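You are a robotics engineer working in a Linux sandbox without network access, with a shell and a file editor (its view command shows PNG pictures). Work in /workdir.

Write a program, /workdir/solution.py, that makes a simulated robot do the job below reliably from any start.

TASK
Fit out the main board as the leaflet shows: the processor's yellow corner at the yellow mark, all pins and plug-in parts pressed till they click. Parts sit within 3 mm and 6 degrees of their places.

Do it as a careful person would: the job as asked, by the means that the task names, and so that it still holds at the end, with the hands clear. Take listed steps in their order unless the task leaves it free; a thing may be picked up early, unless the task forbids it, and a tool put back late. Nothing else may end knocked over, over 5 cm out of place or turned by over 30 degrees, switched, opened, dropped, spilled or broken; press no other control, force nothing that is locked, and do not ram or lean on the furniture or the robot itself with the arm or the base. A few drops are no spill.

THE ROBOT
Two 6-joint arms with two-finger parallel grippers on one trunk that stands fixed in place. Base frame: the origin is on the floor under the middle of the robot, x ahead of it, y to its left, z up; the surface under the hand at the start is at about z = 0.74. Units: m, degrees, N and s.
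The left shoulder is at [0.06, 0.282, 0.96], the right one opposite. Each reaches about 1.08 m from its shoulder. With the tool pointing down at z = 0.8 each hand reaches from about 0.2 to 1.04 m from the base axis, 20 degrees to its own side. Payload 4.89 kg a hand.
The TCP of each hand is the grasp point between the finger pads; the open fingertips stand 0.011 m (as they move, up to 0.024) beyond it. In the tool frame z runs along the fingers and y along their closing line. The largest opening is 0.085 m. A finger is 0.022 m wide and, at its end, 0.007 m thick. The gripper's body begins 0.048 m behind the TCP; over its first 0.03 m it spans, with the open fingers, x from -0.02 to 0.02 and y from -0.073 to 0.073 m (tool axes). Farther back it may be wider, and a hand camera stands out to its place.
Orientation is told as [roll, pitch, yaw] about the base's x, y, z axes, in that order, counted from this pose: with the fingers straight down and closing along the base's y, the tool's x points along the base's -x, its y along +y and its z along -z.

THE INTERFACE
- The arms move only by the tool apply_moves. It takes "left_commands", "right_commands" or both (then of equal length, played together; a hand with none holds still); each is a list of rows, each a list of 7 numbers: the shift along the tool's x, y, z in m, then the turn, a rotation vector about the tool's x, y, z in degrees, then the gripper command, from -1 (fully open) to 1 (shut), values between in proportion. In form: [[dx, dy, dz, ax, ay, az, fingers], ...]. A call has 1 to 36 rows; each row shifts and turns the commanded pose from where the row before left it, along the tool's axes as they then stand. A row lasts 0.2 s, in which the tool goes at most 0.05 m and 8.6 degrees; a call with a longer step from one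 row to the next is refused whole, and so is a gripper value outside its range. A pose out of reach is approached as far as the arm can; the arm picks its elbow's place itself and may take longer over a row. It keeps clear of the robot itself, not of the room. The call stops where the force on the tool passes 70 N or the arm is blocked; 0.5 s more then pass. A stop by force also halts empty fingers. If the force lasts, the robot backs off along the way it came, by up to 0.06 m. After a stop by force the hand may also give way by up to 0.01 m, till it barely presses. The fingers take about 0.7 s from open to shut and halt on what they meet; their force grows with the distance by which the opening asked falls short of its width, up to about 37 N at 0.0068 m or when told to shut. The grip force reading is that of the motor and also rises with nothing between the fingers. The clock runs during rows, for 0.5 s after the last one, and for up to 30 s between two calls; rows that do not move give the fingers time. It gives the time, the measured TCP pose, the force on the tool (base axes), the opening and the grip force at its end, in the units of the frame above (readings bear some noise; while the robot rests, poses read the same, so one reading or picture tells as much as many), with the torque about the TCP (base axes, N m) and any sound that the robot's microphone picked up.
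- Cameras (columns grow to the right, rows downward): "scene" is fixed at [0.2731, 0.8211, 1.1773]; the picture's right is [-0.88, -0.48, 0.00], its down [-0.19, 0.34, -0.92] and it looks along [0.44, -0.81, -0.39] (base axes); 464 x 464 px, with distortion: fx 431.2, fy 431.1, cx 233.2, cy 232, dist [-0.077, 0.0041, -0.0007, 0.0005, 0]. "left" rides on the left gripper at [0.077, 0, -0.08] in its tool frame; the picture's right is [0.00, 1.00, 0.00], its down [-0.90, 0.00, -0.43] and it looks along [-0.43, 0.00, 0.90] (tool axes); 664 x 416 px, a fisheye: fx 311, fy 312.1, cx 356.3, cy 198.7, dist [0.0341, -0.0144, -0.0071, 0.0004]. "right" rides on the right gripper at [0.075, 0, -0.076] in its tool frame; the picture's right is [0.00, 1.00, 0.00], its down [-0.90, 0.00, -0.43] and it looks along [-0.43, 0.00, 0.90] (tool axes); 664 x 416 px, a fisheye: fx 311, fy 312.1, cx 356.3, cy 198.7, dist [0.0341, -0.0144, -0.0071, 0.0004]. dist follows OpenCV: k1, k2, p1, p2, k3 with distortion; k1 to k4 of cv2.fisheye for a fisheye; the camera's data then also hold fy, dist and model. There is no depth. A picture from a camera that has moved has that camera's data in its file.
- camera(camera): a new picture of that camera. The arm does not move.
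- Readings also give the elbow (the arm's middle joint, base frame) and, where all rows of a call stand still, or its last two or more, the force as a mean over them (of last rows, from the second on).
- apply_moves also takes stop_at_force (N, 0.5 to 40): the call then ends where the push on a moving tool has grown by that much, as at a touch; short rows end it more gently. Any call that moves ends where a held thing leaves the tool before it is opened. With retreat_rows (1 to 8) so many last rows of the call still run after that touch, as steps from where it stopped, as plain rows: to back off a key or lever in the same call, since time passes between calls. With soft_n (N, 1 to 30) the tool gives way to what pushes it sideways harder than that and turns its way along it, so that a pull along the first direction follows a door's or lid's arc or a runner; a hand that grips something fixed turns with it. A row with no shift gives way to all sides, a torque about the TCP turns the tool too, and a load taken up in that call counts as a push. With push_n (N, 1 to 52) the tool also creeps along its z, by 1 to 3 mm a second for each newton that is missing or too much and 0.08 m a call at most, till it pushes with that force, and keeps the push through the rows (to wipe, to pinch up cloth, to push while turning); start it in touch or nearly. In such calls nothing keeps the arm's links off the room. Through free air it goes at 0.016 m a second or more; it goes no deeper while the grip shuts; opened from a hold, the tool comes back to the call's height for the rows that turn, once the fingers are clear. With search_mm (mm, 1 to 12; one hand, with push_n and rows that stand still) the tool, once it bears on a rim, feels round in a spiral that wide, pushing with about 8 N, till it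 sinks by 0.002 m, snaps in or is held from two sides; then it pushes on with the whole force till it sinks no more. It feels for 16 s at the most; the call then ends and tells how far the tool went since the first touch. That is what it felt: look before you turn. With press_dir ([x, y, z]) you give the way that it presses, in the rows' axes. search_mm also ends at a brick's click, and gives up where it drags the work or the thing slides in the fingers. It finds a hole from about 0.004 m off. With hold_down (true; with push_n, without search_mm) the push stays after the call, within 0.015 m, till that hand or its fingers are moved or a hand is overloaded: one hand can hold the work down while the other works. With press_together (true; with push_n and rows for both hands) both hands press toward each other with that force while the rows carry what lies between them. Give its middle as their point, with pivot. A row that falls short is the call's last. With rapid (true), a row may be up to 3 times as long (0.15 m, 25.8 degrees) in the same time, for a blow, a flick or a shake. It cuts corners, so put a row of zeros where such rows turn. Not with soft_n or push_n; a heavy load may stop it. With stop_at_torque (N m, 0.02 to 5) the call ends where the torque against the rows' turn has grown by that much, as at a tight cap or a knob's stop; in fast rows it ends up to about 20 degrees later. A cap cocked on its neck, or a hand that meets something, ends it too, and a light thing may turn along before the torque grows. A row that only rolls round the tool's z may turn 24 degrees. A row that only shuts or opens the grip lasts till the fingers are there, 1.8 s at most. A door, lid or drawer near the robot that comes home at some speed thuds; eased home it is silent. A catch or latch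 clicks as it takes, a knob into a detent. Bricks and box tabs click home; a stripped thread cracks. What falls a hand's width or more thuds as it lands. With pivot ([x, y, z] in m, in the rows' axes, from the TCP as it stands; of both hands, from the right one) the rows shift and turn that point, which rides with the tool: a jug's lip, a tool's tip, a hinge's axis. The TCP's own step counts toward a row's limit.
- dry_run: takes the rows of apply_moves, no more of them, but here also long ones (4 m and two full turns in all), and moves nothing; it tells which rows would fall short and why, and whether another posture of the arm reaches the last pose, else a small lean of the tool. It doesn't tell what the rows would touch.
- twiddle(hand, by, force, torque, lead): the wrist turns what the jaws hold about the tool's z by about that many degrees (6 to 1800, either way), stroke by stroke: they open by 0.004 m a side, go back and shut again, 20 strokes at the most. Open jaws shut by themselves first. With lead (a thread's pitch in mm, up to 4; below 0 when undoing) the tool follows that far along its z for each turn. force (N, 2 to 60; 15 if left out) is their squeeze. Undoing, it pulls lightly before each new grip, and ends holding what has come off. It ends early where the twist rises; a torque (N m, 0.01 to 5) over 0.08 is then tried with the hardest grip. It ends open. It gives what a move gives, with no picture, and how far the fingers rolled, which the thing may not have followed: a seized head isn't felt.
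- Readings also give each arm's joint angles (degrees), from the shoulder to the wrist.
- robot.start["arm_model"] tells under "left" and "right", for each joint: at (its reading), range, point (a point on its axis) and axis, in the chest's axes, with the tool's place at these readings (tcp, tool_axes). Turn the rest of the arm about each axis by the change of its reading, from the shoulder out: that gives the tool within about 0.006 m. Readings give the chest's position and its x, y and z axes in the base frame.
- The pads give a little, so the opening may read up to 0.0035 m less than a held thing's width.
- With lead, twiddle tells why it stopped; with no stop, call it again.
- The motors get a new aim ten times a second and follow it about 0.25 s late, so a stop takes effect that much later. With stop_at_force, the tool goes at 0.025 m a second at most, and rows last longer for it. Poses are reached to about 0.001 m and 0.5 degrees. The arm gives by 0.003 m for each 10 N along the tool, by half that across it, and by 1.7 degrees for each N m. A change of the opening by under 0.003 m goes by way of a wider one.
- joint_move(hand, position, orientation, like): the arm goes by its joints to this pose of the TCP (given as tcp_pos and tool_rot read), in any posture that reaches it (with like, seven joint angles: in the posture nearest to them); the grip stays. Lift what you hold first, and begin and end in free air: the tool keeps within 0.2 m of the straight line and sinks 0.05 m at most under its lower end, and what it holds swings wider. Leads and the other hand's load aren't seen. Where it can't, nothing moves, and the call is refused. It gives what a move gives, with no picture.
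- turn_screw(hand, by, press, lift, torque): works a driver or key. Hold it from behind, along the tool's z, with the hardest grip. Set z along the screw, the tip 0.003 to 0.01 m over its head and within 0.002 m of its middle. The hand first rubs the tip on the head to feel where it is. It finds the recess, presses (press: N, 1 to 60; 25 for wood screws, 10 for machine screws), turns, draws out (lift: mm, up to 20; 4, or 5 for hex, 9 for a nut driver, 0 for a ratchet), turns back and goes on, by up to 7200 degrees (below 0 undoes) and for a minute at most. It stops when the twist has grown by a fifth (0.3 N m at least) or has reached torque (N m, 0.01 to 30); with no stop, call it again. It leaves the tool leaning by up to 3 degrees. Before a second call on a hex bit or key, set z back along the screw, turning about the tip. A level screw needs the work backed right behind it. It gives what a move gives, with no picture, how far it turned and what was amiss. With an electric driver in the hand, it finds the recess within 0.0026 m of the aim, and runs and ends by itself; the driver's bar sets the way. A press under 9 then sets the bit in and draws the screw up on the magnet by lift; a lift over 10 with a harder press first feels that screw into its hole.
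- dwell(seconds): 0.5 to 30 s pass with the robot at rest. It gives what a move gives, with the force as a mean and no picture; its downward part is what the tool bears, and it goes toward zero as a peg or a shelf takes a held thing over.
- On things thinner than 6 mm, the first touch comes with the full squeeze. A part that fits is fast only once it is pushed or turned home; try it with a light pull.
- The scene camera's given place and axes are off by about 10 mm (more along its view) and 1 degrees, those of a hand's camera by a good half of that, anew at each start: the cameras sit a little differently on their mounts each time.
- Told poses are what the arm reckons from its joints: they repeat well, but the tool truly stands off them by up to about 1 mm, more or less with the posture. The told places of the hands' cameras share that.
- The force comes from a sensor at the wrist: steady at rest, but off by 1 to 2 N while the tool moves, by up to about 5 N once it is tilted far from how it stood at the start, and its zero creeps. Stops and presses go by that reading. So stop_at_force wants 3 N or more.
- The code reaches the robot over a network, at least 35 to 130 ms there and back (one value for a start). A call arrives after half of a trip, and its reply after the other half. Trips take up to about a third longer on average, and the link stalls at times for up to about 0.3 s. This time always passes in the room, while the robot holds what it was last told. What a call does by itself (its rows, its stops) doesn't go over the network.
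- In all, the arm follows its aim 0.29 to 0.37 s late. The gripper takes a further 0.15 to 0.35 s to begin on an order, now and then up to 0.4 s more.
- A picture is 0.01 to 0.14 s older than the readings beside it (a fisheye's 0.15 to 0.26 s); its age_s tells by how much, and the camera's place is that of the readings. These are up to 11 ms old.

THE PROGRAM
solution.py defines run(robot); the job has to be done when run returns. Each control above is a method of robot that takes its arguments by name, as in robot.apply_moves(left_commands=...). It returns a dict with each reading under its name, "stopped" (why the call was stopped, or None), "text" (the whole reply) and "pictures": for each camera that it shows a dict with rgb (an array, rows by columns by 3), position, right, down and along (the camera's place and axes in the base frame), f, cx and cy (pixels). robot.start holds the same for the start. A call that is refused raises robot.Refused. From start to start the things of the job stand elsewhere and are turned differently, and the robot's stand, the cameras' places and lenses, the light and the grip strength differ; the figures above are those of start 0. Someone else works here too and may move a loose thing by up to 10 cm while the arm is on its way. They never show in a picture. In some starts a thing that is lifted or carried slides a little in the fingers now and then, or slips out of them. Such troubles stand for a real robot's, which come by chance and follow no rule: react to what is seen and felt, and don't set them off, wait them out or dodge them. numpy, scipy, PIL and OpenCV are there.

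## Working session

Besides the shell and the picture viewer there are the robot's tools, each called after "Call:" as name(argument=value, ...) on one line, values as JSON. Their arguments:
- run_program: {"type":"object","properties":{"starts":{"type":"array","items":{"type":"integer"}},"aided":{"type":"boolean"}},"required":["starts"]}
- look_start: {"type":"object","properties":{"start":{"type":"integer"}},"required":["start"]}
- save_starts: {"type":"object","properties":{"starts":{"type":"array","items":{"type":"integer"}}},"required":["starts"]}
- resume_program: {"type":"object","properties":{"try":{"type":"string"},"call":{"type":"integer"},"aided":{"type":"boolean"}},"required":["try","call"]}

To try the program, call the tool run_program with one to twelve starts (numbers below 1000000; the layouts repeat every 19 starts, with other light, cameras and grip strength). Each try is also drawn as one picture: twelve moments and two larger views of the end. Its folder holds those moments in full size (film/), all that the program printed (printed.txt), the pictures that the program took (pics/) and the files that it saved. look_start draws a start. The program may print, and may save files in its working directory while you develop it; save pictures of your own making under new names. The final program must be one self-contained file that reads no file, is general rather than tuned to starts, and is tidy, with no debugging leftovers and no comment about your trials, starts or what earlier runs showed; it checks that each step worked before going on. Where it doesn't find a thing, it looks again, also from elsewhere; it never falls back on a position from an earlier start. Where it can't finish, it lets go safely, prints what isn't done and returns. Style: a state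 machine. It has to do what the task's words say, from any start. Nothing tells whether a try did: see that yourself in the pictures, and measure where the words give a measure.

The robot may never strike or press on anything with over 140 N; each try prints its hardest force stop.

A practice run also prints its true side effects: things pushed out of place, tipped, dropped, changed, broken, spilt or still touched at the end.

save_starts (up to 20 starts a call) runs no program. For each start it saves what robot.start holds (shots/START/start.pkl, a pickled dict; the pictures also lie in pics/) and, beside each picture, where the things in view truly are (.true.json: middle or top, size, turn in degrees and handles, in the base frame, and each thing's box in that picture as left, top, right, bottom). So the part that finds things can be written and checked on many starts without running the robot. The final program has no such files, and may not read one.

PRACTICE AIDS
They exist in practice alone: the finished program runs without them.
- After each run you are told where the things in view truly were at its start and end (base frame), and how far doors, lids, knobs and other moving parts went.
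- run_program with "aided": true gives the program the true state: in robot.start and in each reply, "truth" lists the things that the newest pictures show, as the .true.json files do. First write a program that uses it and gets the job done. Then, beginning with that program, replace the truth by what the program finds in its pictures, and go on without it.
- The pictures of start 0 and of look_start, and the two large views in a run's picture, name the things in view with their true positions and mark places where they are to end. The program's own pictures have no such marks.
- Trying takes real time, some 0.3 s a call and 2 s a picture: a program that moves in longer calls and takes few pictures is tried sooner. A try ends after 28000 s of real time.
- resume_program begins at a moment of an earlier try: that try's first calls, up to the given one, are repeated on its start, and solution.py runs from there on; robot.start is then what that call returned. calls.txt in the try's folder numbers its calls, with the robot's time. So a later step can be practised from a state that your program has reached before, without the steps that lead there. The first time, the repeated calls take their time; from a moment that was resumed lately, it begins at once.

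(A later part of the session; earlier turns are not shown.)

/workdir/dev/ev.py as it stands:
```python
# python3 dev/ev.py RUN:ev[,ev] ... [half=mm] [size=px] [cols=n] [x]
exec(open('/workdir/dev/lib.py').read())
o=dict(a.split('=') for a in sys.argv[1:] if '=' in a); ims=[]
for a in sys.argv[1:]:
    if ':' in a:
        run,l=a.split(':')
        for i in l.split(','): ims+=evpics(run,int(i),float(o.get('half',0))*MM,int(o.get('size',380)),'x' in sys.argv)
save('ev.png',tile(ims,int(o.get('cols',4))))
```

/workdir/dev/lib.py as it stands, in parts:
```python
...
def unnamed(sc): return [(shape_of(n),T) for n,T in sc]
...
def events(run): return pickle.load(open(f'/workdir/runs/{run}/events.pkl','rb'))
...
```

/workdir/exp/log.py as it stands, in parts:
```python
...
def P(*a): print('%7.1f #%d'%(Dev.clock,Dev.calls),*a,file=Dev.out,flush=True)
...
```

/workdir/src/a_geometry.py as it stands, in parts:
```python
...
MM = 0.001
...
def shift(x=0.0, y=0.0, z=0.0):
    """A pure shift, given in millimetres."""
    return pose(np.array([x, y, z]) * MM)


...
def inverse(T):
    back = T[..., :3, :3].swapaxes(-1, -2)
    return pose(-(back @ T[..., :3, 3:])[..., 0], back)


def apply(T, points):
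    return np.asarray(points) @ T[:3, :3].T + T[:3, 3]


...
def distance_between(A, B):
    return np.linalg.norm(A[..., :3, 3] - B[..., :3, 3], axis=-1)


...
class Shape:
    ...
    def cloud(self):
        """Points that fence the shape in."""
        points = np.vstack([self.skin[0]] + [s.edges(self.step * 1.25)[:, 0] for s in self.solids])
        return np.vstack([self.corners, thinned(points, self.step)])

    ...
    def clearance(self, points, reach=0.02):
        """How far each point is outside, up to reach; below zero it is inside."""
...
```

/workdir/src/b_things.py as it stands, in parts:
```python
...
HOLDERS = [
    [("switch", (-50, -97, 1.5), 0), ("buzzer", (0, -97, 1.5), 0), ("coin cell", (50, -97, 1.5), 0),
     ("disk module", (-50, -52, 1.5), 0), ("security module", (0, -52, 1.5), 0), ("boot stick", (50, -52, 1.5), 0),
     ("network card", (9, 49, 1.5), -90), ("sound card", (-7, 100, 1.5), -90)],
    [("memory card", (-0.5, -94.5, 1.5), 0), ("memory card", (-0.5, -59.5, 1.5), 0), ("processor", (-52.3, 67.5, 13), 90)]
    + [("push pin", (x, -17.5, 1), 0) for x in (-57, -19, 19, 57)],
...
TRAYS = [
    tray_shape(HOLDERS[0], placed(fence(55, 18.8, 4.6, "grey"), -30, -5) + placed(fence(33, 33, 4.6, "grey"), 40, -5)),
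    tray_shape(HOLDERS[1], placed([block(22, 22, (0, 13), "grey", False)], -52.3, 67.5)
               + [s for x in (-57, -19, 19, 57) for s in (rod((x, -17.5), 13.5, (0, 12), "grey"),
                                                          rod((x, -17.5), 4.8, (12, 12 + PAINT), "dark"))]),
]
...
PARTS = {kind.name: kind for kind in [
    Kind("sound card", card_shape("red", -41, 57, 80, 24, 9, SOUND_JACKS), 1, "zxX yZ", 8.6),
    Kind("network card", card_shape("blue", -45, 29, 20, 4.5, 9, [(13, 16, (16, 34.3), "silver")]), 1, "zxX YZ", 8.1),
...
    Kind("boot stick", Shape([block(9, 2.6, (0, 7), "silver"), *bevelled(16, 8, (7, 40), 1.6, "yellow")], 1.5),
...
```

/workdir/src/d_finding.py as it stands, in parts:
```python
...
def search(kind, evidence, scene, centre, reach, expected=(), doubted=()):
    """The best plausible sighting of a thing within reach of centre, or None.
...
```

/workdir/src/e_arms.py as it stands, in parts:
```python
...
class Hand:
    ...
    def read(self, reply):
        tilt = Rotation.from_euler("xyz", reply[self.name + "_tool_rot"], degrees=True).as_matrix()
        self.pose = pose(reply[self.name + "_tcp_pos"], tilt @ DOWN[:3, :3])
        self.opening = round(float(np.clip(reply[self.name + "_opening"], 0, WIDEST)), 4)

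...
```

```bash
cd /workdir && python3 - <<'E'
import glob,re
rows=[]
for f in sorted(glob.glob('runs/01[45]_*/log.txt')):
    L=open(f).read().split('\n'); name=''; plan=None
    for i,l in enumerate(L):
        if '== CHOOSE' in l: name=re.search(r"\[\('([a-z ]+)",l); name=name.group(1) if name else ''
        if '   plan' in l: plan=l
        if l.strip().endswith('PICK'):
            m=re.search(r'c([\d.]+)\]',plan); c=float(m.group(1))
            nxt=[x for x in L[i+1:i+40] if re.search(r'#\d+ +(CARRY|RECOVER)',x)]
            rows.append((c,f[5:16],name,'FAIL '+nxt[0].split('RECOVER')[1][:50] if 'RECOVER' in nxt[0] else 'ok',re.search(r'\[(.*?)\]',plan).group(1)))
rows.sort(reverse=True)
print(len(rows))
for r in rows[:22]: print(r)
print('fails:')
for r in rows:
    if r[3]!='ok': print(r)
E
```

```text
397
(68.5, '014_start24', 'sound card', 'FAIL  the fingers did not close on the sound card as pl', 'w56 tip(5,-30,28) v2.0 t26 g1.6 s1.4 c68.5')
(43.1, '014_start28', 'sound card', 'FAIL  the fingers met something on their way to the sou', 'w1 tip(-5,57,70) v2.3 t14 g2.5 s1.3 c43.1')
(29.7, '014_start24', 'sound card', 'ok', 'w1 tip(-5,57,70) v2.3 t26 g6.5 s0.5 c29.7')
(28.3, '014_start28', 'push pin', 'FAIL  the fingers did not close on the push pin as plan', 'w4 tip(0,-7,-2) v3.7 t30 g1.6 s0.8 c28.3')
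(25.8, '014_start20', 'push pin', 'ok', 'w9 tip(0,3,23) v2.1 t30 g1.6 s0.0 c25.8')
(24.7, '015_start31', 'coin cell', 'FAIL  the fingers did not close on the coin cell as pla', 'w3 tip(-10,0,18) v2.2 t32 g1.6 s0.0 c24.7')
(24.6, '015_start31', 'coin cell', 'FAIL  the fingers did not close on the coin cell as pla', 'w3 tip(11,0,20) v2.6 t32 g2.5 s0.7 c24.6')
(24.0, '015_start35', 'push pin', 'FAIL  the fingers did not close on the push pin as plan', 'w4 tip(0,-5,-2) v3.8 t16 g1.6 s1.0 c24.0')
(23.2, '014_start20', 'push pin', 'FAIL  the fingers met something on their way to the pus', 'w9 tip(0,3,22) v2.9 t45 g1.6 s0.1 c23.2')
(22.2, '015_start47', 'push pin', 'ok', 'w4 tip(0,-1,0) v1.8 t2 g1.6 s0.0 c22.2')
(22.0, '014_start22', 'push pin', 'FAIL  the fingers did not close on the push pin as plan', 'w4 tip(0,-1,0) v1.8 t1 g1.6 s0.0 c22.0')
(21.6, '015_start31', 'coin cell', 'FAIL  the fingers did not close on the coin cell as pla', 'w3 tip(-6,0,15) v2.7 t14 g2.5 s1.0 c21.6')
(19.3, '015_start34', 'push pin', 'ok', 'w9 tip(-0,-6,6) v6.0 t2 g1.6 s0.0 c19.3')
(19.1, '015_start47', 'push pin', 'ok', 'w13 tip(-0,-2,28) v6.5 t45 g1.6 s0.9 c19.1')
(18.9, '014_start28', 'push pin', 'ok', 'w42 tip(-4,-10,21) v6.2 t18 g2.5 s1.5 c18.9')
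(17.8, '015_start31', 'coin cell', 'FAIL  the fingers did not close on the coin cell as pla', 'w3 tip(-9,0,14) v3.2 t20 g1.6 s0.0 c17.8')
(17.7, '015_start47', 'push pin', 'FAIL  the fingers met something on their way to the pus', 'w4 tip(0,-1,-4) v5.0 t30 g1.6 s0.0 c17.7')
(17.7, '015_start47', 'push pin', 'FAIL  the fingers met something on their way to the pus', 'w13 tip(-0,-2,28) v6.5 t47 g1.6 s1.1 c17.7')
(17.7, '015_start37', 'push pin', 'ok', 'w4 tip(-6,0,-3) v6.1 t4 g1.6 s0.0 c17.7')
(17.3, '015_start31', 'push pin', 'ok', 'w13 tip(-6,0,23) v4.2 t14 g2.5 s0.9 c17.3')
(17.3, '014_start27', 'push pin', 'ok', 'w4 tip(0,-6,-3) v6.1 t0 g1.6 s0.0 c17.3')
(16.5, '015_start31', 'coin cell', 'FAIL  the fingers did not close on the coin cell as pla', 'w3 tip(-6,0,17) v2.0 t9 g6.5 s0.2 c16.5')
fails:
(68.5, '014_start24', 'sound card', 'FAIL  the fingers did not close on the sound card as pl', 'w56 tip(5,-30,28) v2.0 t26 g1.6 s1.4 c68.5')
(43.1, '014_start28', 'sound card', 'FAIL  the fingers met something on their way to the sou', 'w1 tip(-5,57,70) v2.3 t14 g2.5 s1.3 c43.1')
(28.3, '014_start28', 'push pin', 'FAIL  the fingers did not close on the push pin as plan', 'w4 tip(0,-7,-2) v3.7 t30 g1.6 s0.8 c28.3')
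(24.7, '015_start31', 'coin cell', 'FAIL  the fingers did not close on the coin cell as pla', 'w3 tip(-10,0,18) v2.2 t32 g1.6 s0.0 c24.7')
(24.6, '015_start31', 'coin cell', 'FAIL  the fingers did not close on the coin cell as pla', 'w3 tip(11,0,20) v2.6 t32 g2.5 s0.7 c24.6')
(24.0, '015_start35', 'push pin', 'FAIL  the fingers did not close on the push pin as plan', 'w4 tip(0,-5,-2) v3.8 t16 g1.6 s1.0 c24.0')
(23.2, '014_start20', 'push pin', 'FAIL  the fingers met something on their way to the pus', 'w9 tip(0,3,22) v2.9 t45 g1.6 s0.1 c23.2')
(22.0, '014_start22', 'push pin', 'FAIL  the fingers did not close on the push pin as plan', 'w4 tip(0,-1,0) v1.8 t1 g1.6 s0.0 c22.0')
(21.6, '015_start31', 'coin cell', 'FAIL  the fingers did not close on the coin cell as pla', 'w3 tip(-6,0,15) v2.7 t14 g2.5 s1.0 c21.6')
(17.8, '015_start31', 'coin cell', 'FAIL  the fingers did not close on the coin cell as pla', 'w3 tip(-9,0,14) v3.2 t20 g1.6 s0.0 c17.8')
(17.7, '015_start47', 'push pin', 'FAIL  the fingers met something on their way to the pus', 'w4 tip(0,-1,-4) v5.0 t30 g1.6 s0.0 c17.7')
(17.7, '015_start47', 'push pin', 'FAIL  the fingers met something on their way to the pus', 'w13 tip(-0,-2,28) v6.5 t47 g1.6 s1.1 c17.7')
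(16.5, '015_start31', 'coin cell', 'FAIL  the fingers did not close on the coin cell as pla', 'w3 tip(-6,0,17) v2.0 t9 g6.5 s0.2 c16.5')
(15.2, '015_start31', 'coin cell', 'FAIL  the fingers did not close on the coin cell as pla', 'w3 tip(-0,0,17) v2.0 t15 g4.0 s0.0 c15.2')
(15.0, '015_start31', 'coin cell', 'FAIL  the fingers did not close on the coin cell as pla', 'w3 tip(0,-0,17) v2.0 t14 g6.5 s0.1 c15.0')
(14.2, '014_start21', 'push pin', 'FAIL  the fingers did not close on the push pin as plan', 'w9 tip(-0,-4,12) v3.7 t11 g2.5 s0.7 c14.2')
(13.1, '015_start31', 'coin cell', 'FAIL  the fingers did not close on the coin cell as pla', 'w3 tip(-9,0,15) v2.7 t17 g6.5 s0.0 c13.1')
(13.0, '014_start28', 'sound card', 'FAIL  the fingers did not close on the sound card as pl', 'w1 tip(19,57,62) v8.5 t32 g2.5 s0.0 c13.0')
(11.9, '014_start28', 'coin cell', 'FAIL  the fingers did not close on the coin cell as pla', 'w20 tip(0,1,6) v3.1 t3 g6.5 s0.0 c11.9')
(10.5, '014_start28', 'push pin', 'FAIL  the fingers met something on their way to the pus', 'w9 tip(-0,-4,14) v3.7 t8 g4.0 s0.5 c10.5')
(9.8, '015_start31', 'coin cell', 'FAIL  the fingers did not close on the coin cell as pla', 'w3 tip(4,0,17) v2.5 t5 g6.5 s0.0 c9.8')
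(8.8, '015_start31', 'coin cell', 'FAIL  the fingers did not close on the coin cell as pla', 'w3 tip(-1,0,15) v2.5 t5 g6.5 s0.0 c8.8')
(8.7, '015_start31', 'coin cell', 'FAIL  the fingers did not close on the coin cell as pla', 'w3 tip(0,-0,15) v2.7 t12 g6.5 s0.0 c8.7')
(8.4, '015_start31', 'coin cell', 'FAIL  the fingers did not close on the coin cell as pla', 'w3 tip(0,-0,15) v2.7 t9 g6.5 s0.0 c8.4')
(7.5, '015_start35', 'push pin', 'FAIL  the fingers did not close on the push pin as plan', 'w9 tip(-4,0,14) v3.7 t11 g6.5 s0.0 c7.5')
(5.8, '015_start31', 'coin cell', 'FAIL  the fingers did not close on the coin cell as pla', 'w3 tip(6,-0,12) v4.3 t16 g6.5 s0.0 c5.8')
(5.5, '014_start28', 'coin cell', 'FAIL  the fingers did not close on the coin cell as pla', 'w3 tip(1,-0,14) v3.2 t3 g6.5 s0.0 c5.5')
(4.8, '014_start21', 'buzzer', 'FAIL  the fingers did not close on the buzzer as planne', 'w14 tip(8,4,9) v7.1 t1 g6.5 s0.0 c4.8')
```

```bash
cd /workdir && cat src/b_things.py | cut -c1-170 | sed -n 25,260p
```

```text
@functools.lru_cache(maxsize=64)
def hand_shape(opening):
    """The gripper with its camera and wrist, in the tool frame."""
    half, tip = opening / MM / 2, finger_reach(opening) / MM
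    root, knuckle = np.array([13.2, -77.5]), np.array([half + 7.5, tip - 44.5])
    swing = np.radians(heading(knuckle - root) - 49.94 - 6.7)
    crank = np.array([30.6, -83.5])
    crank_end, heel = crank + 31.7 * np.array([np.cos(swing), np.sin(swing)]), knuckle + (18, -6.5)

    def pad(near, far, colour):
        outline = [(-11, tip - 37.4), (11, tip - 37.4), (11, tip - 3.9), (9.9, tip - 1.2), (7.2, tip - 0.1),
                   (-7.2, tip - 0.1), (-9.9, tip - 1.2), (-11, tip - 3.9)]
        return Solid(outline, (half + near, half + far), colour, "y")

    finger = [pad(-0.1, 1.2, "rubber"), pad(1.2, 6.3, "pad"),
              block(15, (half + 6.3, half + 13.8), (tip - 45, tip - 6.3), "black", False),
              link(root, knuckle, 6.5, (-17.7, 17.7), "black", "x"),
              link(root, root + (knuckle - root) * 0.58, 6.8, (-19.7, 19.7), "black", "x"),
              link(crank_end, heel, 6.5, (-13.7, 13.7), "black", "x"),
              link(knuckle, heel, 6.5, (-7.5, 7.5), "black", "x"),
              link(crank, crank_end, 8.5, (-7, 7), "black", "x")]
    palm = [(-19, -48), (19, -48), (43, -80), (38, -102), (-38, -102), (-43, -80)]
    body = [Solid(palm, (-14.7, 14.7), "black", "x", sharp=False),
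            rod((0, 0), 80, (-290, -101), "black", sharp=False),
            block((-57, -29), 42, (-122, -82), "black", False)]
    camera = [block(28, 28, (-27, -1), "black", False).moved(shift(77, 0, -81) @ turn(Y, -25.5)),
              link((35, -128), (85, -100), 7, (-7, 7), "black", "y")]
    return Shape(finger + placed(finger, yaw=180) + body + camera)


def socket(name, colour=None):
    length, width, top, own_colour, hole = SOCKETS[name]
    return [block(length, width, (0, top), colour or own_colour), block(*hole, (top, top + PAINT), "dark", False)]


def fence(length, width, top, colour, wall=1.4):
    half = [block(length, (width / 2 - wall, width / 2), (0, top), colour),
            block((length / 2 - wall, length / 2), width - 2 * wall, (0, top), colour)]
    return half + placed(half, yaw=180)


SOCKETS = {
    "buzzer": (15.2, 9.1, 8.2, "white", (10, 4.5)), "switch": (18.2, 10.5, 8.2, "red", (13, 6)),
    "coin cell": (24.8, 8, 10.3, "black", (20, 3)), "boot stick": (13.8, 7.5, 7.6, "silver", (9, 3)),
    "disk module": (19.3, 7.5, 7.1, "orange", (14, 2.5)), "security module": (21.2, 7.5, 7.1, "teal", (15, 2.5)),
    "memory card": (138.4, 6.6, 6, "blue", (133, 2)), "sound card": (6.7, 85.2, 9.3, "white", (2, 81)),
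    "network card": (6.3, 26, 8.8, "black", (2, 21)),
}

# The leaflet's steps in their order: the part and where its foot ends up on the board.
STEPS = [
    ("processor", (35, 20, 5)), ("cooler", (35, 20, 9.7)),
    ("push pin", (-2.5, -17.5, 0.7)), ("push pin", (72.5, 57.5, 0.7)),
    ("push pin", (72.5, -17.5, 0.7)), ("push pin", (-2.5, 57.5, 0.7)),
    ("narrow heat sink", (100, 22, 1.7)), ("square heat sink", (-57, -17, 1.7)),
    ("switch", (-61, -52, 0.8)), ("buzzer", (-27, 58, 1.0)), ("coin cell", (-99, -20, 0.6)),
    ("disk module", (-97, -79, 0.7)), ("boot stick", (-99, -47, 0.7)), ("security module", (-59, -79, 0.7)),
    ("memory card", (35, -50, 0.9)), ("memory card", (35, -74, 0.9)),
    ("sound card", (-102, 38, 0.7)), ("network card", (-64, 66, 0.7)),
]


def board_shape():
    """The bare board; z counts from the top of its sheet."""
    solids = [block(244, 206, (-19.6, -13), "frame", False), block((-112, 110), 184, (-13, -1.6), "frame", False),
              block((-115.5, 113.5), 191, (-1.6, 0), "green")]
    solids += [rod((x, y), 5.3, (0, 2), "silver") for x in (-111, 109) for y in (-91, 91)]
    capacitors = [(11 + 9.5 * i, 68) for i in range(6)] + [(81, 2 + 9 * i) for i in range(5)] \
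        + [(-26, 10 + 10 * i) for i in range(3)]
    for centre in capacitors:
        solids += [rod(centre, 6, (0, 7.2), "black", sharp=False), rod(centre, 5.4, (7.2, 7.2 + PAINT), "silver")]
    for x, top, colour in (((-31, -15), 16, "silver"), ((-7, 24), 13, "blue"), ((33, 49), 16, "silver"),
                           ((57, 75), 18, "silver"), ((83, 97), 14, "purple")):
        solids += [block(x, (79, 97), (0, top), colour)]
    solids += placed([block(52, 9, (0, 8), "white")], 37, -89.7)
    solids += placed([block(44.5, 44.5, (0, 5), "white"), block(32, 32, (5, 5 + PAINT), "gold")], 35, 20)
    corner = [block((12, 22.2), (19.8, 22.2), (5, 8), "white"), block((19.8, 22.2), (12, 19.8), (5, 8), "white"),
              rod((37.5, 37.5), 12.2, (0, 9.5), "black"), rod((37.5, 37.5), 4.8, (9.5, 9.5 + PAINT), "dark"),
              block((59.6, 62.4), 6, (0, 15), "black").moved(turn(Z, 45))]
    for yaw in (0, 90, 180, 270):
        solids += placed(corner, 35, 20, yaw=yaw)
    solids += placed(fence(18.8, 55, 4.6, "black") + [block(16, 52, (0, 1.5), "black", False)], 100, 22)
    solids += placed(fence(33, 33, 4.6, "black") + [block(30, 30, (0, 1.5), "black", False)], -57, -17)
    for name, (x, y, _) in STEPS:
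        if name in SOCKETS:
            solids += placed(socket(name), x, y)
    return Shape(solids, 3.0)


def tray_shape(holders, extras):
    """A tray with its holders; z counts from the top of its plate."""
    solids = [s for name, (x, y, _), yaw in holders if name in SOCKETS for s in placed(socket(name, "grey"), x, y, yaw=yaw)]
    return Shape([block(150, 240, (-4, 0), "grey")] + solids + extras, 3.0)


def room_shape():
    """The bench with its mats and the other people's work; the origin is the middle of the blue mat."""
    solids = [block((-470, 450), 2400, (-30, 0), "table", False), block(334, 640, (0, 0.2), "blue mat"),
              block(334, (335, 900), (0, 0.2), "green mat"), block(334, (-1000, -335), (0, 0.2), "grey mat"),
              block((-116, 16), (515, 625), (0, 25), "any", False), block((-146, 124), (-452, -368), (0, 14), "any", False),
              block((-132, 116), (-452, -384), (14, 40), "any", False),
              block((-100, 135), (-900, -485), (0, 75), "any", False)]
    key_caps = [(x, y) for x in (-122, -72, -22) for y in (372, 422, 472)] + [(43, 382), (43, 402), (34, 468), (52, 470)]
    solids += [rod(centre, 27, (0, 13), "any", sharp=False) for centre in key_caps]
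    solids += [Solid([(170, 0), (330, 0), (330, 275)], span, "any", "y", sharp=False) for span in ((340, 700), (-800, -400))]
    return Shape(solids, 12.0)


def leaflet_shape():
    """The leaflet on its stand; the origin is the middle of its foot."""
    sheet = [block((0, 3), 420, (0, 297), "white"), block((-PAINT, 0), 390, (18, 285), "any", False)]
    return Shape([s.moved(turn(Y, 30)) for s in sheet], 8.0)


# Where the parts are kept on each tray: the part, the place of its foot and its turn.
HOLDERS = [
    [("switch", (-50, -97, 1.5), 0), ("buzzer", (0, -97, 1.5), 0), ("coin cell", (50, -97, 1.5), 0),
     ("disk module", (-50, -52, 1.5), 0), ("security module", (0, -52, 1.5), 0), ("boot stick", (50, -52, 1.5), 0),
     ("network card", (9, 49, 1.5), -90), ("sound card", (-7, 100, 1.5), -90)],
    [("memory card", (-0.5, -94.5, 1.5), 0), ("memory card", (-0.5, -59.5, 1.5), 0), ("processor", (-52.3, 67.5, 13), 90)]
    + [("push pin", (x, -17.5, 1), 0) for x in (-57, -19, 19, 57)],
]
TRAYS = [
    tray_shape(HOLDERS[0], placed(fence(55, 18.8, 4.6, "grey"), -30, -5) + placed(fence(33, 33, 4.6, "grey"), 40, -5)),
    tray_shape(HOLDERS[1], placed([block(22, 22, (0, 13), "grey", False)], -52.3, 67.5)
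               + [s for x in (-57, -19, 19, 57) for s in (rod((x, -17.5), 13.5, (0, 12), "grey"),
                                                          rod((x, -17.5), 4.8, (12, 12 + PAINT), "dark"))]),
]
BOARD, ROOM, LEAFLET = board_shape(), room_shape(), leaflet_shape()
MATS = Shape(ROOM.solids[1:4], 8.0)
BOARD_Z = TABLE_Z + 19.6 * MM


def bevelled(length, width, span, bevel, colour):
    """A box with its edges taken off, as two crossed prisms."""
    def octagon(x, y):
        half = np.array([(x, bevel - y), (x, y - bevel), (x - bevel, y), (bevel - x, y)])
        return np.vstack([half, -half])

    return [Solid(octagon(length / 2, width / 2), (span[0] + bevel, span[1] - bevel), colour),
            Solid(octagon(width / 2, np.ptp(span) / 2) + (0, np.mean(span)), (bevel - length / 2, length / 2 - bevel), colour, "x")]


def finned(length, width, top, counts, colour, shade):
    """A block of square fins: they stand in each other's shade, and only their tops are bright."""
    xs, ys = [np.linspace(1.2 - size / 2, size / 2 - 1.2, n) for size, n in zip((length, width), counts)]
    cap = block(2.4, 2.4, (top, top + PAINT), colour)
    return [block(length, width, (0, top), shade)] + [cap.moved(shift(x, y)) for x in xs for y in ys]


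def processor_shape():
    sheet = [(-18.75, -14), (-14, -18.75), (18.75, -18.75), (18.75, 18.75), (-18.75, 18.75)]
    return Shape([Solid(sheet, (0, 1.5), "green"), block(30.6, 30.6, (1.5, 4.7), "silver"),
                  Solid([(-15.3, -15.3), (-7, -15.3), (-15.3, -7)], (4.7, 4.7 + PAINT), "yellow")])


def cooler_shape():
    leg = [block((30, 49), 8, (0, 4), "silver"), rod((53.03, 0), 12, (0, 4), "silver"),
           rod((53.03, 0), 5.5, (4, 4 + PAINT), "dark")]
    return Shape(finned(50, 50, 34, (10, 10), "silver", "slate") + [s for k in range(4) for s in placed(leg, yaw=45 + 90 * k)])


def pin_shape():
    return Shape([rod((0, 0), 2.6, (0, 1.8), "white", sharp=False), rod((0, 0), 4.2, (1.8, 12.8), "white"),
                  rod((0, 0), 8.8, (12.8, 26.6), "white"), rod((0, 0), 12.6, (26.6, 42), "black")], 1.5)


def module_shape(colour, width, height, tab, notch, label):
    return Shape([*bevelled(width, 6.4, (7, height), 0.6, colour), block((-tab / 2, notch - 1), 2.4, (0, 7), colour),
                  block((notch + 1, tab / 2), 2.4, (0, 7), colour),
                  block(width - 4, (-3.2 - PAINT, -3.2), label, "white")], 1.5)


def memory_shape():
    solids = [block(133, 1.3, (5.3, 31), "green"), block((-66.5, -13), 1.3, (0, 5.3), "green"),
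              block((-11, 66.5), 1.3, (0, 5.3), "green")]
    solids += [block(x, 1.3 + 2 * PAINT, (0.9, 4.3), "gold") for x in ((-66, -15), (-10, 66))]
    solids += [block(11.3, 3.5, (12.6, 26.2), "black").moved(shift(15.8 * (k - 3.5))) for k in range(8)]
    return Shape(solids + [block((-58.1, -17.7), (-1.75 - PAINT, -1.75), (13.2, 25.5), "white")], 3.0)


def card_shape(colour, first, last, tab, notch, shoulder, jacks):
    solids = [block(1.6, (first, last), (shoulder, 56), colour), block(1.6, (-tab / 2, notch - 1), (0, shoulder), colour),
              block(1.6, (notch + 1, tab / 2), (0, shoulder), colour),
              block((-2, 16), (last + 0.1, last + 0.9), (11.5, 64), "silver")]
    solids += [block(1.6 + 2 * PAINT, y, (0.7, 3.8), "gold") for y in ((1 - tab / 2, notch - 2), (notch + 2, tab / 2 - 1))]
    chips = [((11.7, 25.5), (29.7, 43.5)), ((31.4, 36.9), (34, 43)), ((31, 39.4), (21.3, 26.3))]
    solids += [block((0.8, 2.3), np.add(y, first), z, "black") for y, z in chips]
    solids += [rod((first + 8.2 + 8 * k, 17.3), 4.4, (0.8, 6.4), "silver", "x") for k in range(3)]
    return Shape(solids + [block((0.8, top), (last - depth, last), z, shade) for top, depth, z, shade in jacks], 3.0)


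class Kind:
    """A sort of thing.

    turns: how many turns about its z axis look and fit the same.
    rests: the axes that often, then those that seldom point up when it lies about; capitals are negative axes.
    entry: how many mm its foot sinks into its place on the board.
    push: the force in N that surely makes it click, or 0 where it is only laid down.
    slips: the small moves after which it still looks much the same.
    flips: the turns after which it looks much the same but does not fit.
    pivot: the middle of its one striking piece, if the rest may point any way unnoticed.
    closings: the lines along which the fingers may squeeze it.
    inside: how many mm above its seat its foot is past all rims, if that is not just under the entry.
    button: the width in mm of a button on top, which is not to be pressed.
    shiny: whether it mirrors its surroundings, so that it is often hard to see.
    """

    def __init__(self, name, shape, turns=1, rests="z", entry=0.0, push=20.0, slips=(), flips=(), pivot=None,
                 closings=(X, Y, Z), inside=None, button=0.0, shiny=False):
        self.name, self.shape, self.entry, self.push, self.button = name, shape, entry * MM, push, button * MM
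        self.slips, self.flips, self.pivot, self.closings = slips, flips, pivot, closings
        self.flat, self.shiny = rests == "z", shiny
        self.inside = (inside or entry - 1.8) * MM
        self.card = name.endswith("card")
        self.allowance = max(self.entry - 4 * MM, 0) if push else 5.5 * MM
        self.twins = turn(Z, np.arange(turns) * 360 / turns)
        ups = {"x": turn(Y, -90), "X": turn(Y, 90), "y": turn(X, 90), "Y": turn(X, -90), "z": np.eye(4), "Z": turn(X, 180)}
        self.rests = [np.array([ups[letter] for letter in group]) for group in rests.split()]

    def skin(self):
        """The surface that can come into view: points, normals and colours."""
        points, normals, colours = [column[:4000] for column in self.shape.skin]
        if self.flat:
            rays = points + normals * MM - 10 * Z
            bare = self.shape.cast(10 * Z, unit(rays))[0] > np.linalg.norm(rays, axis=1)
            points, normals, colours = points[bare], normals[bare], colours[bare]
        return points.astype(np.float32), normals.astype(np.float32), colours

    def bulk(self):
        """The shape without its small details."""
        return Shape([s for s, radius in zip(self.shape.solids, self.shape.radii) if radius > 2 * MM], self.shape.step / MM)
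```

```bash
cd /workdir && cat > dev/t_sunk.py <<'E'
exec(open('/workdir/dev/lib.py').read())
import glob
rows=[]
for d in sorted(glob.glob('/workdir/runs/01[456]_*')):
    run=d.split('/')[-1]
    for i,e in enumerate(events(run)):
        if e['tag'] in('sight','seek') and e.get('ok',True):
            k=PARTS[e['name']]; T=e['pose']; sc=unnamed(e['scene'])
            held=any(distance_between(T,P@shift(*pl))<0.004 for s,P in sc for tr,hs in zip(TRAYS,HOLDERS) if s is tr for n,pl,_ in hs if n==k.name)
            if held: continue
            pts=apply(T,k.shape.cloud[::len(k.shape.cloud)//250+1])
            gaps=np.min([s.clearance(apply(inverse(P),pts),0.008) for s,P in sc],0)
            rows.append((np.mean(gaps<-MM),np.mean(gaps<-0.5*MM),gaps.min()*1e3,run,i,k.name,e['score']))
rows.sort(reverse=True); print(len(rows))
for r in rows[:32]: print('%.2f %.2f %.1f %s %d %s %.2f'%r)
print('floating')
for r in sorted(rows,key=lambda r:-r[2])[:8]: print('%.2f %.2f %.1f %s %d %s %.2f'%r)
E
python3 dev/t_sunk.py
```

```text
478
0.62 0.76 -5.7 015_start31 60 coin cell 0.08
0.54 0.61 -5.7 015_start31 75 coin cell 0.48
0.52 0.71 -3.6 015_start31 78 coin cell 0.41
0.50 0.63 -5.7 015_start31 74 coin cell 0.53
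0.50 0.61 -3.2 015_start31 76 coin cell 0.36
0.49 0.67 -5.7 015_start31 80 coin cell 0.47
0.48 0.68 -4.2 015_start31 47 coin cell 0.45
0.48 0.65 -4.1 015_start31 79 coin cell 0.57
0.46 0.62 -5.5 015_start31 58 coin cell 0.50
0.46 0.57 -5.6 015_start31 59 coin cell 0.40
0.45 0.54 -3.2 015_start31 52 coin cell 0.36
0.43 0.51 -5.1 015_start31 43 coin cell 0.49
0.43 0.60 -4.4 015_start31 48 coin cell 0.47
0.41 0.51 -5.4 015_start31 44 coin cell 0.45
0.41 0.50 -4.9 015_start31 45 coin cell 0.50
0.41 0.49 -5.2 015_start31 50 coin cell 0.48
0.40 0.54 -3.2 015_start31 77 coin cell 0.36
0.40 0.50 -5.3 015_start31 46 coin cell 0.49
0.39 0.58 -4.5 015_start31 49 coin cell 0.45
0.37 0.46 -4.4 015_start31 41 coin cell 0.50
0.33 0.44 -4.1 015_start31 40 coin cell 0.51
0.32 0.41 -3.7 015_start31 39 coin cell 0.50
0.31 0.36 -2.9 015_start31 38 coin cell 0.50
0.24 0.31 -4.5 014_start28 108 coin cell 0.25
0.22 0.35 -3.3 015_start31 64 coin cell 0.42
0.20 0.24 -3.3 015_start31 62 coin cell 0.53
0.20 0.22 -3.6 015_start31 70 coin cell 0.41
0.19 0.28 -3.5 014_start28 100 coin cell 0.68
0.19 0.25 -4.8 014_start28 92 coin cell 0.13
0.19 0.22 -3.5 014_start28 101 coin cell 0.68
0.19 0.21 -3.5 015_start31 69 coin cell 0.49
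0.15 0.24 -3.1 014_start28 113 coin cell 0.23
floating
0.00 0.00 8.0 015_start34 16 push pin 0.41
0.00 0.00 8.0 014_start28 128 security module 0.61
0.00 0.00 8.0 014_start28 124 boot stick 0.68
0.00 0.00 8.0 014_start28 5 processor 0.58
0.00 0.00 6.8 014_start28 166 network card 0.53
0.00 0.00 5.3 014_start28 37 push pin 0.20
0.00 0.00 4.4 014_start28 31 push pin 0.13
0.00 0.00 3.4 014_start28 116 coin cell 0.19
```

```bash
cd /workdir && sed -i 's/for r in rows\[:32\]: print/for r in [r for r in rows if r[5]!="coin cell"][:10]: print/' dev/t_sunk.py && python3 dev/t_sunk.py | head -11; python3 dev/ev.py 015_start34:16 half=35 size=300; sed -n '/ev16 /,+6p' runs/015_start34/log.txt | cut -c1-200
```

```text
478
0.15 0.23 -3.5 014_start28 15 push pin 0.60
0.10 0.25 -1.8 014_start28 17 push pin 0.61
0.08 0.23 -1.8 014_start28 16 push pin 0.61
0.06 0.16 -2.7 014_start28 77 buzzer 0.29
0.06 0.06 -5.0 014_start19 70 sound card 0.55
0.06 0.06 -4.5 015_start47 60 sound card 0.51
0.06 0.06 -4.2 015_start33 57 sound card 0.40
0.06 0.06 -4.4 014_start27 55 sound card 0.59
0.05 0.07 -5.2 015_start33 62 network card 0.60
0.05 0.06 -3.8 015_start32 58 sound card 0.46
  363.0 #172    seek (429.7 -330.7 755.0) ('(397.7 -250.1 766.8)', 'ev16 score 0.41/33 truth(-3.7 12.1 -19.8) tilt 89/90')
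  363.0 #172   LOOK  
  363.0 #172    plan left 14.0 [w13 tip(0,-7,27) v9.6 t44 g6.5 s0.0 c9.4]
  375.7 #175   APPROACH  
  383.3 #178    sight True  (-3.7 11.3 -20.6)(-70.5 28.4 -1.0) ev17 score 0.59/121 truth(0.0 0.7 0.8) tilt 89/90
  383.3 #178    plan left 25.6 [w9 tip(-2,0,14) v2.3 t14 g6.5 s0.1 c15.7] HO [w13 tip(-9,0,33) v6.4 t15 g6.5 s0.0 c3.3]
  383.3 #178   APPROACH  
```

```bash
cd /workdir && sed -n '260,330p' src/b_things.py | cut -c1-190; cat dev/edit.py
```

```text
        return Shape([s for s, radius in zip(self.shape.solids, self.shape.radii) if radius > 2 * MM], self.shape.step / MM)

    def odd(self, poses):
        """Whether each pose is one that the thing seldom rests in."""
        ups = (self.rests[0][:, None] @ self.twins)[..., 2, :3].reshape(-1, 3)
        return (poses[..., 2, :3] @ ups.T).max(-1) < 0.85

    def turn_between(self, A, poses):
        """By how many degrees each pose is turned from A or from the nearest of its twins."""
        traces = np.einsum("tij,...ij->...t", (A @ self.twins)[:, :3, :3], poses[..., :3, :3]).max(-1)
        return np.degrees(np.arccos(np.clip((traces - 1) / 2, -1, 1)))


def fin_slips(pitch, height):
    """The shifts and tilts that bring the tops of the fins onto their neighbours."""
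    ways = (X, -X, Y, -Y)
    return [turn(way, np.degrees(pitch / height)) for way in ways] + [shift(*way * pitch) for way in ways]


HALF_TURN = [turn(Z, 180)]
SOUND_JACKS = [(13, 16, (15 + 12.3 * k, 26 + 12.3 * k), shade) for k, shade in enumerate(("pink", "lime", "sky"))]
PARTS = {kind.name: kind for kind in [
    Kind("sound card", card_shape("red", -41, 57, 80, 24, 9, SOUND_JACKS), 1, "zxX yZ", 8.6),
    Kind("network card", card_shape("blue", -45, 29, 20, 4.5, 9, [(13, 16, (16, 34.3), "silver")]), 1, "zxX YZ", 8.1),
    Kind("memory card", memory_shape(), 1, "z yY", 5.1, flips=HALF_TURN),
    Kind("processor", processor_shape(), 1, "z Z", 3, 0, flips=turn(Z, [90, 180, 270]), closings=(X, Y), inside=6.5),
    Kind("boot stick", Shape([block(9, 2.6, (0, 7), "silver"), *bevelled(16, 8, (7, 40), 1.6, "yellow")], 1.5),
         2, "zy xZ", 6.9),
    Kind("disk module", module_shape("purple", 24, 40, 14, 3, (25.5, 35)), 1, "zyY xX", 6.4, flips=HALF_TURN),
    Kind("security module", module_shape("teal", 20, 28, 16, -3, (14.5, 24)), 1, "zyY xX", 6.4, flips=HALF_TURN),
    Kind("narrow heat sink", Shape(finned(14, 50, 22, (3, 10), "gold", "brass")), 2, "z xZ", 2.9, slips=fin_slips(5.5, 22)),
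    Kind("square heat sink", Shape(finned(28, 28, 20, (6, 6), "gold", "brass")), 4, "z xZ", 2.9, slips=fin_slips(5.1, 20),
         closings=(X, Z)),
    Kind("switch", Shape([block(12.9, 5.2, (0, 8), "black"), *bevelled(19.6, 13.8, (8, 21.6), 0.6, "red"),
                          rod((0, 0), 9, (21.6, 23.5), "silver")], 1.5), 2, "zxy Z", 7.4, closings=(X, Y), button=9),
    Kind("cooler", cooler_shape(), 4, "z Zx", 5.3, 0, fin_slips(5.3, 34), closings=(X,)),
    Kind("push pin", pin_shape(), 12, "zx Z", 13, 30, pivot=34.3 * Z, closings=(X, Z), inside=6.2),
    Kind("coin cell", Shape([rod((0, 10), 20, (-1.6, 1.6), "silver", "y")], 1.5), 2, "zy", 9.7, shiny=True),
    Kind("buzzer", Shape([block(10, 4, (0, 8), "black"), rod((0, 0), 13.6, (8, 21.3), "black"),
                          rod((0, 0), 3, (21.3, 21.3 + PAINT), "silver")], 1.5), 2, "zxy Z", 7.2,
         slips=turn(Z, [20, -20, 45, 90, -45]), closings=turn(Z, np.arange(0, 180, 30))[:, :3, 0]),
]}


def stocked(carrier, load):
    """The board or a tray as it looks with a list of (shape, pose) on it."""
    return Kind("carrier", Shape(carrier.solids + [s.moved(T) for shape, T in load for s in shape.solids], 3.0), flips=HALF_TURN)


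# The parts that tell the two trays apart at first sight.
TRAY_MARKS = [[(PARTS[name].shape, shift(*place) @ turn(Z, yaw)) for name, place, yaw in holders]
              for holders in (HOLDERS[0][2:6], HOLDERS[1][:3])]
def edit(f,*pairs):
    s=open('/workdir/'+f).read()
    for a,b in zip(pairs[::2],pairs[1::2]):
        assert s.count(a)==1,(f,s.count(a),a)
        s=s.replace(a,b)
    open('/workdir/'+f,'w').write(s)
```

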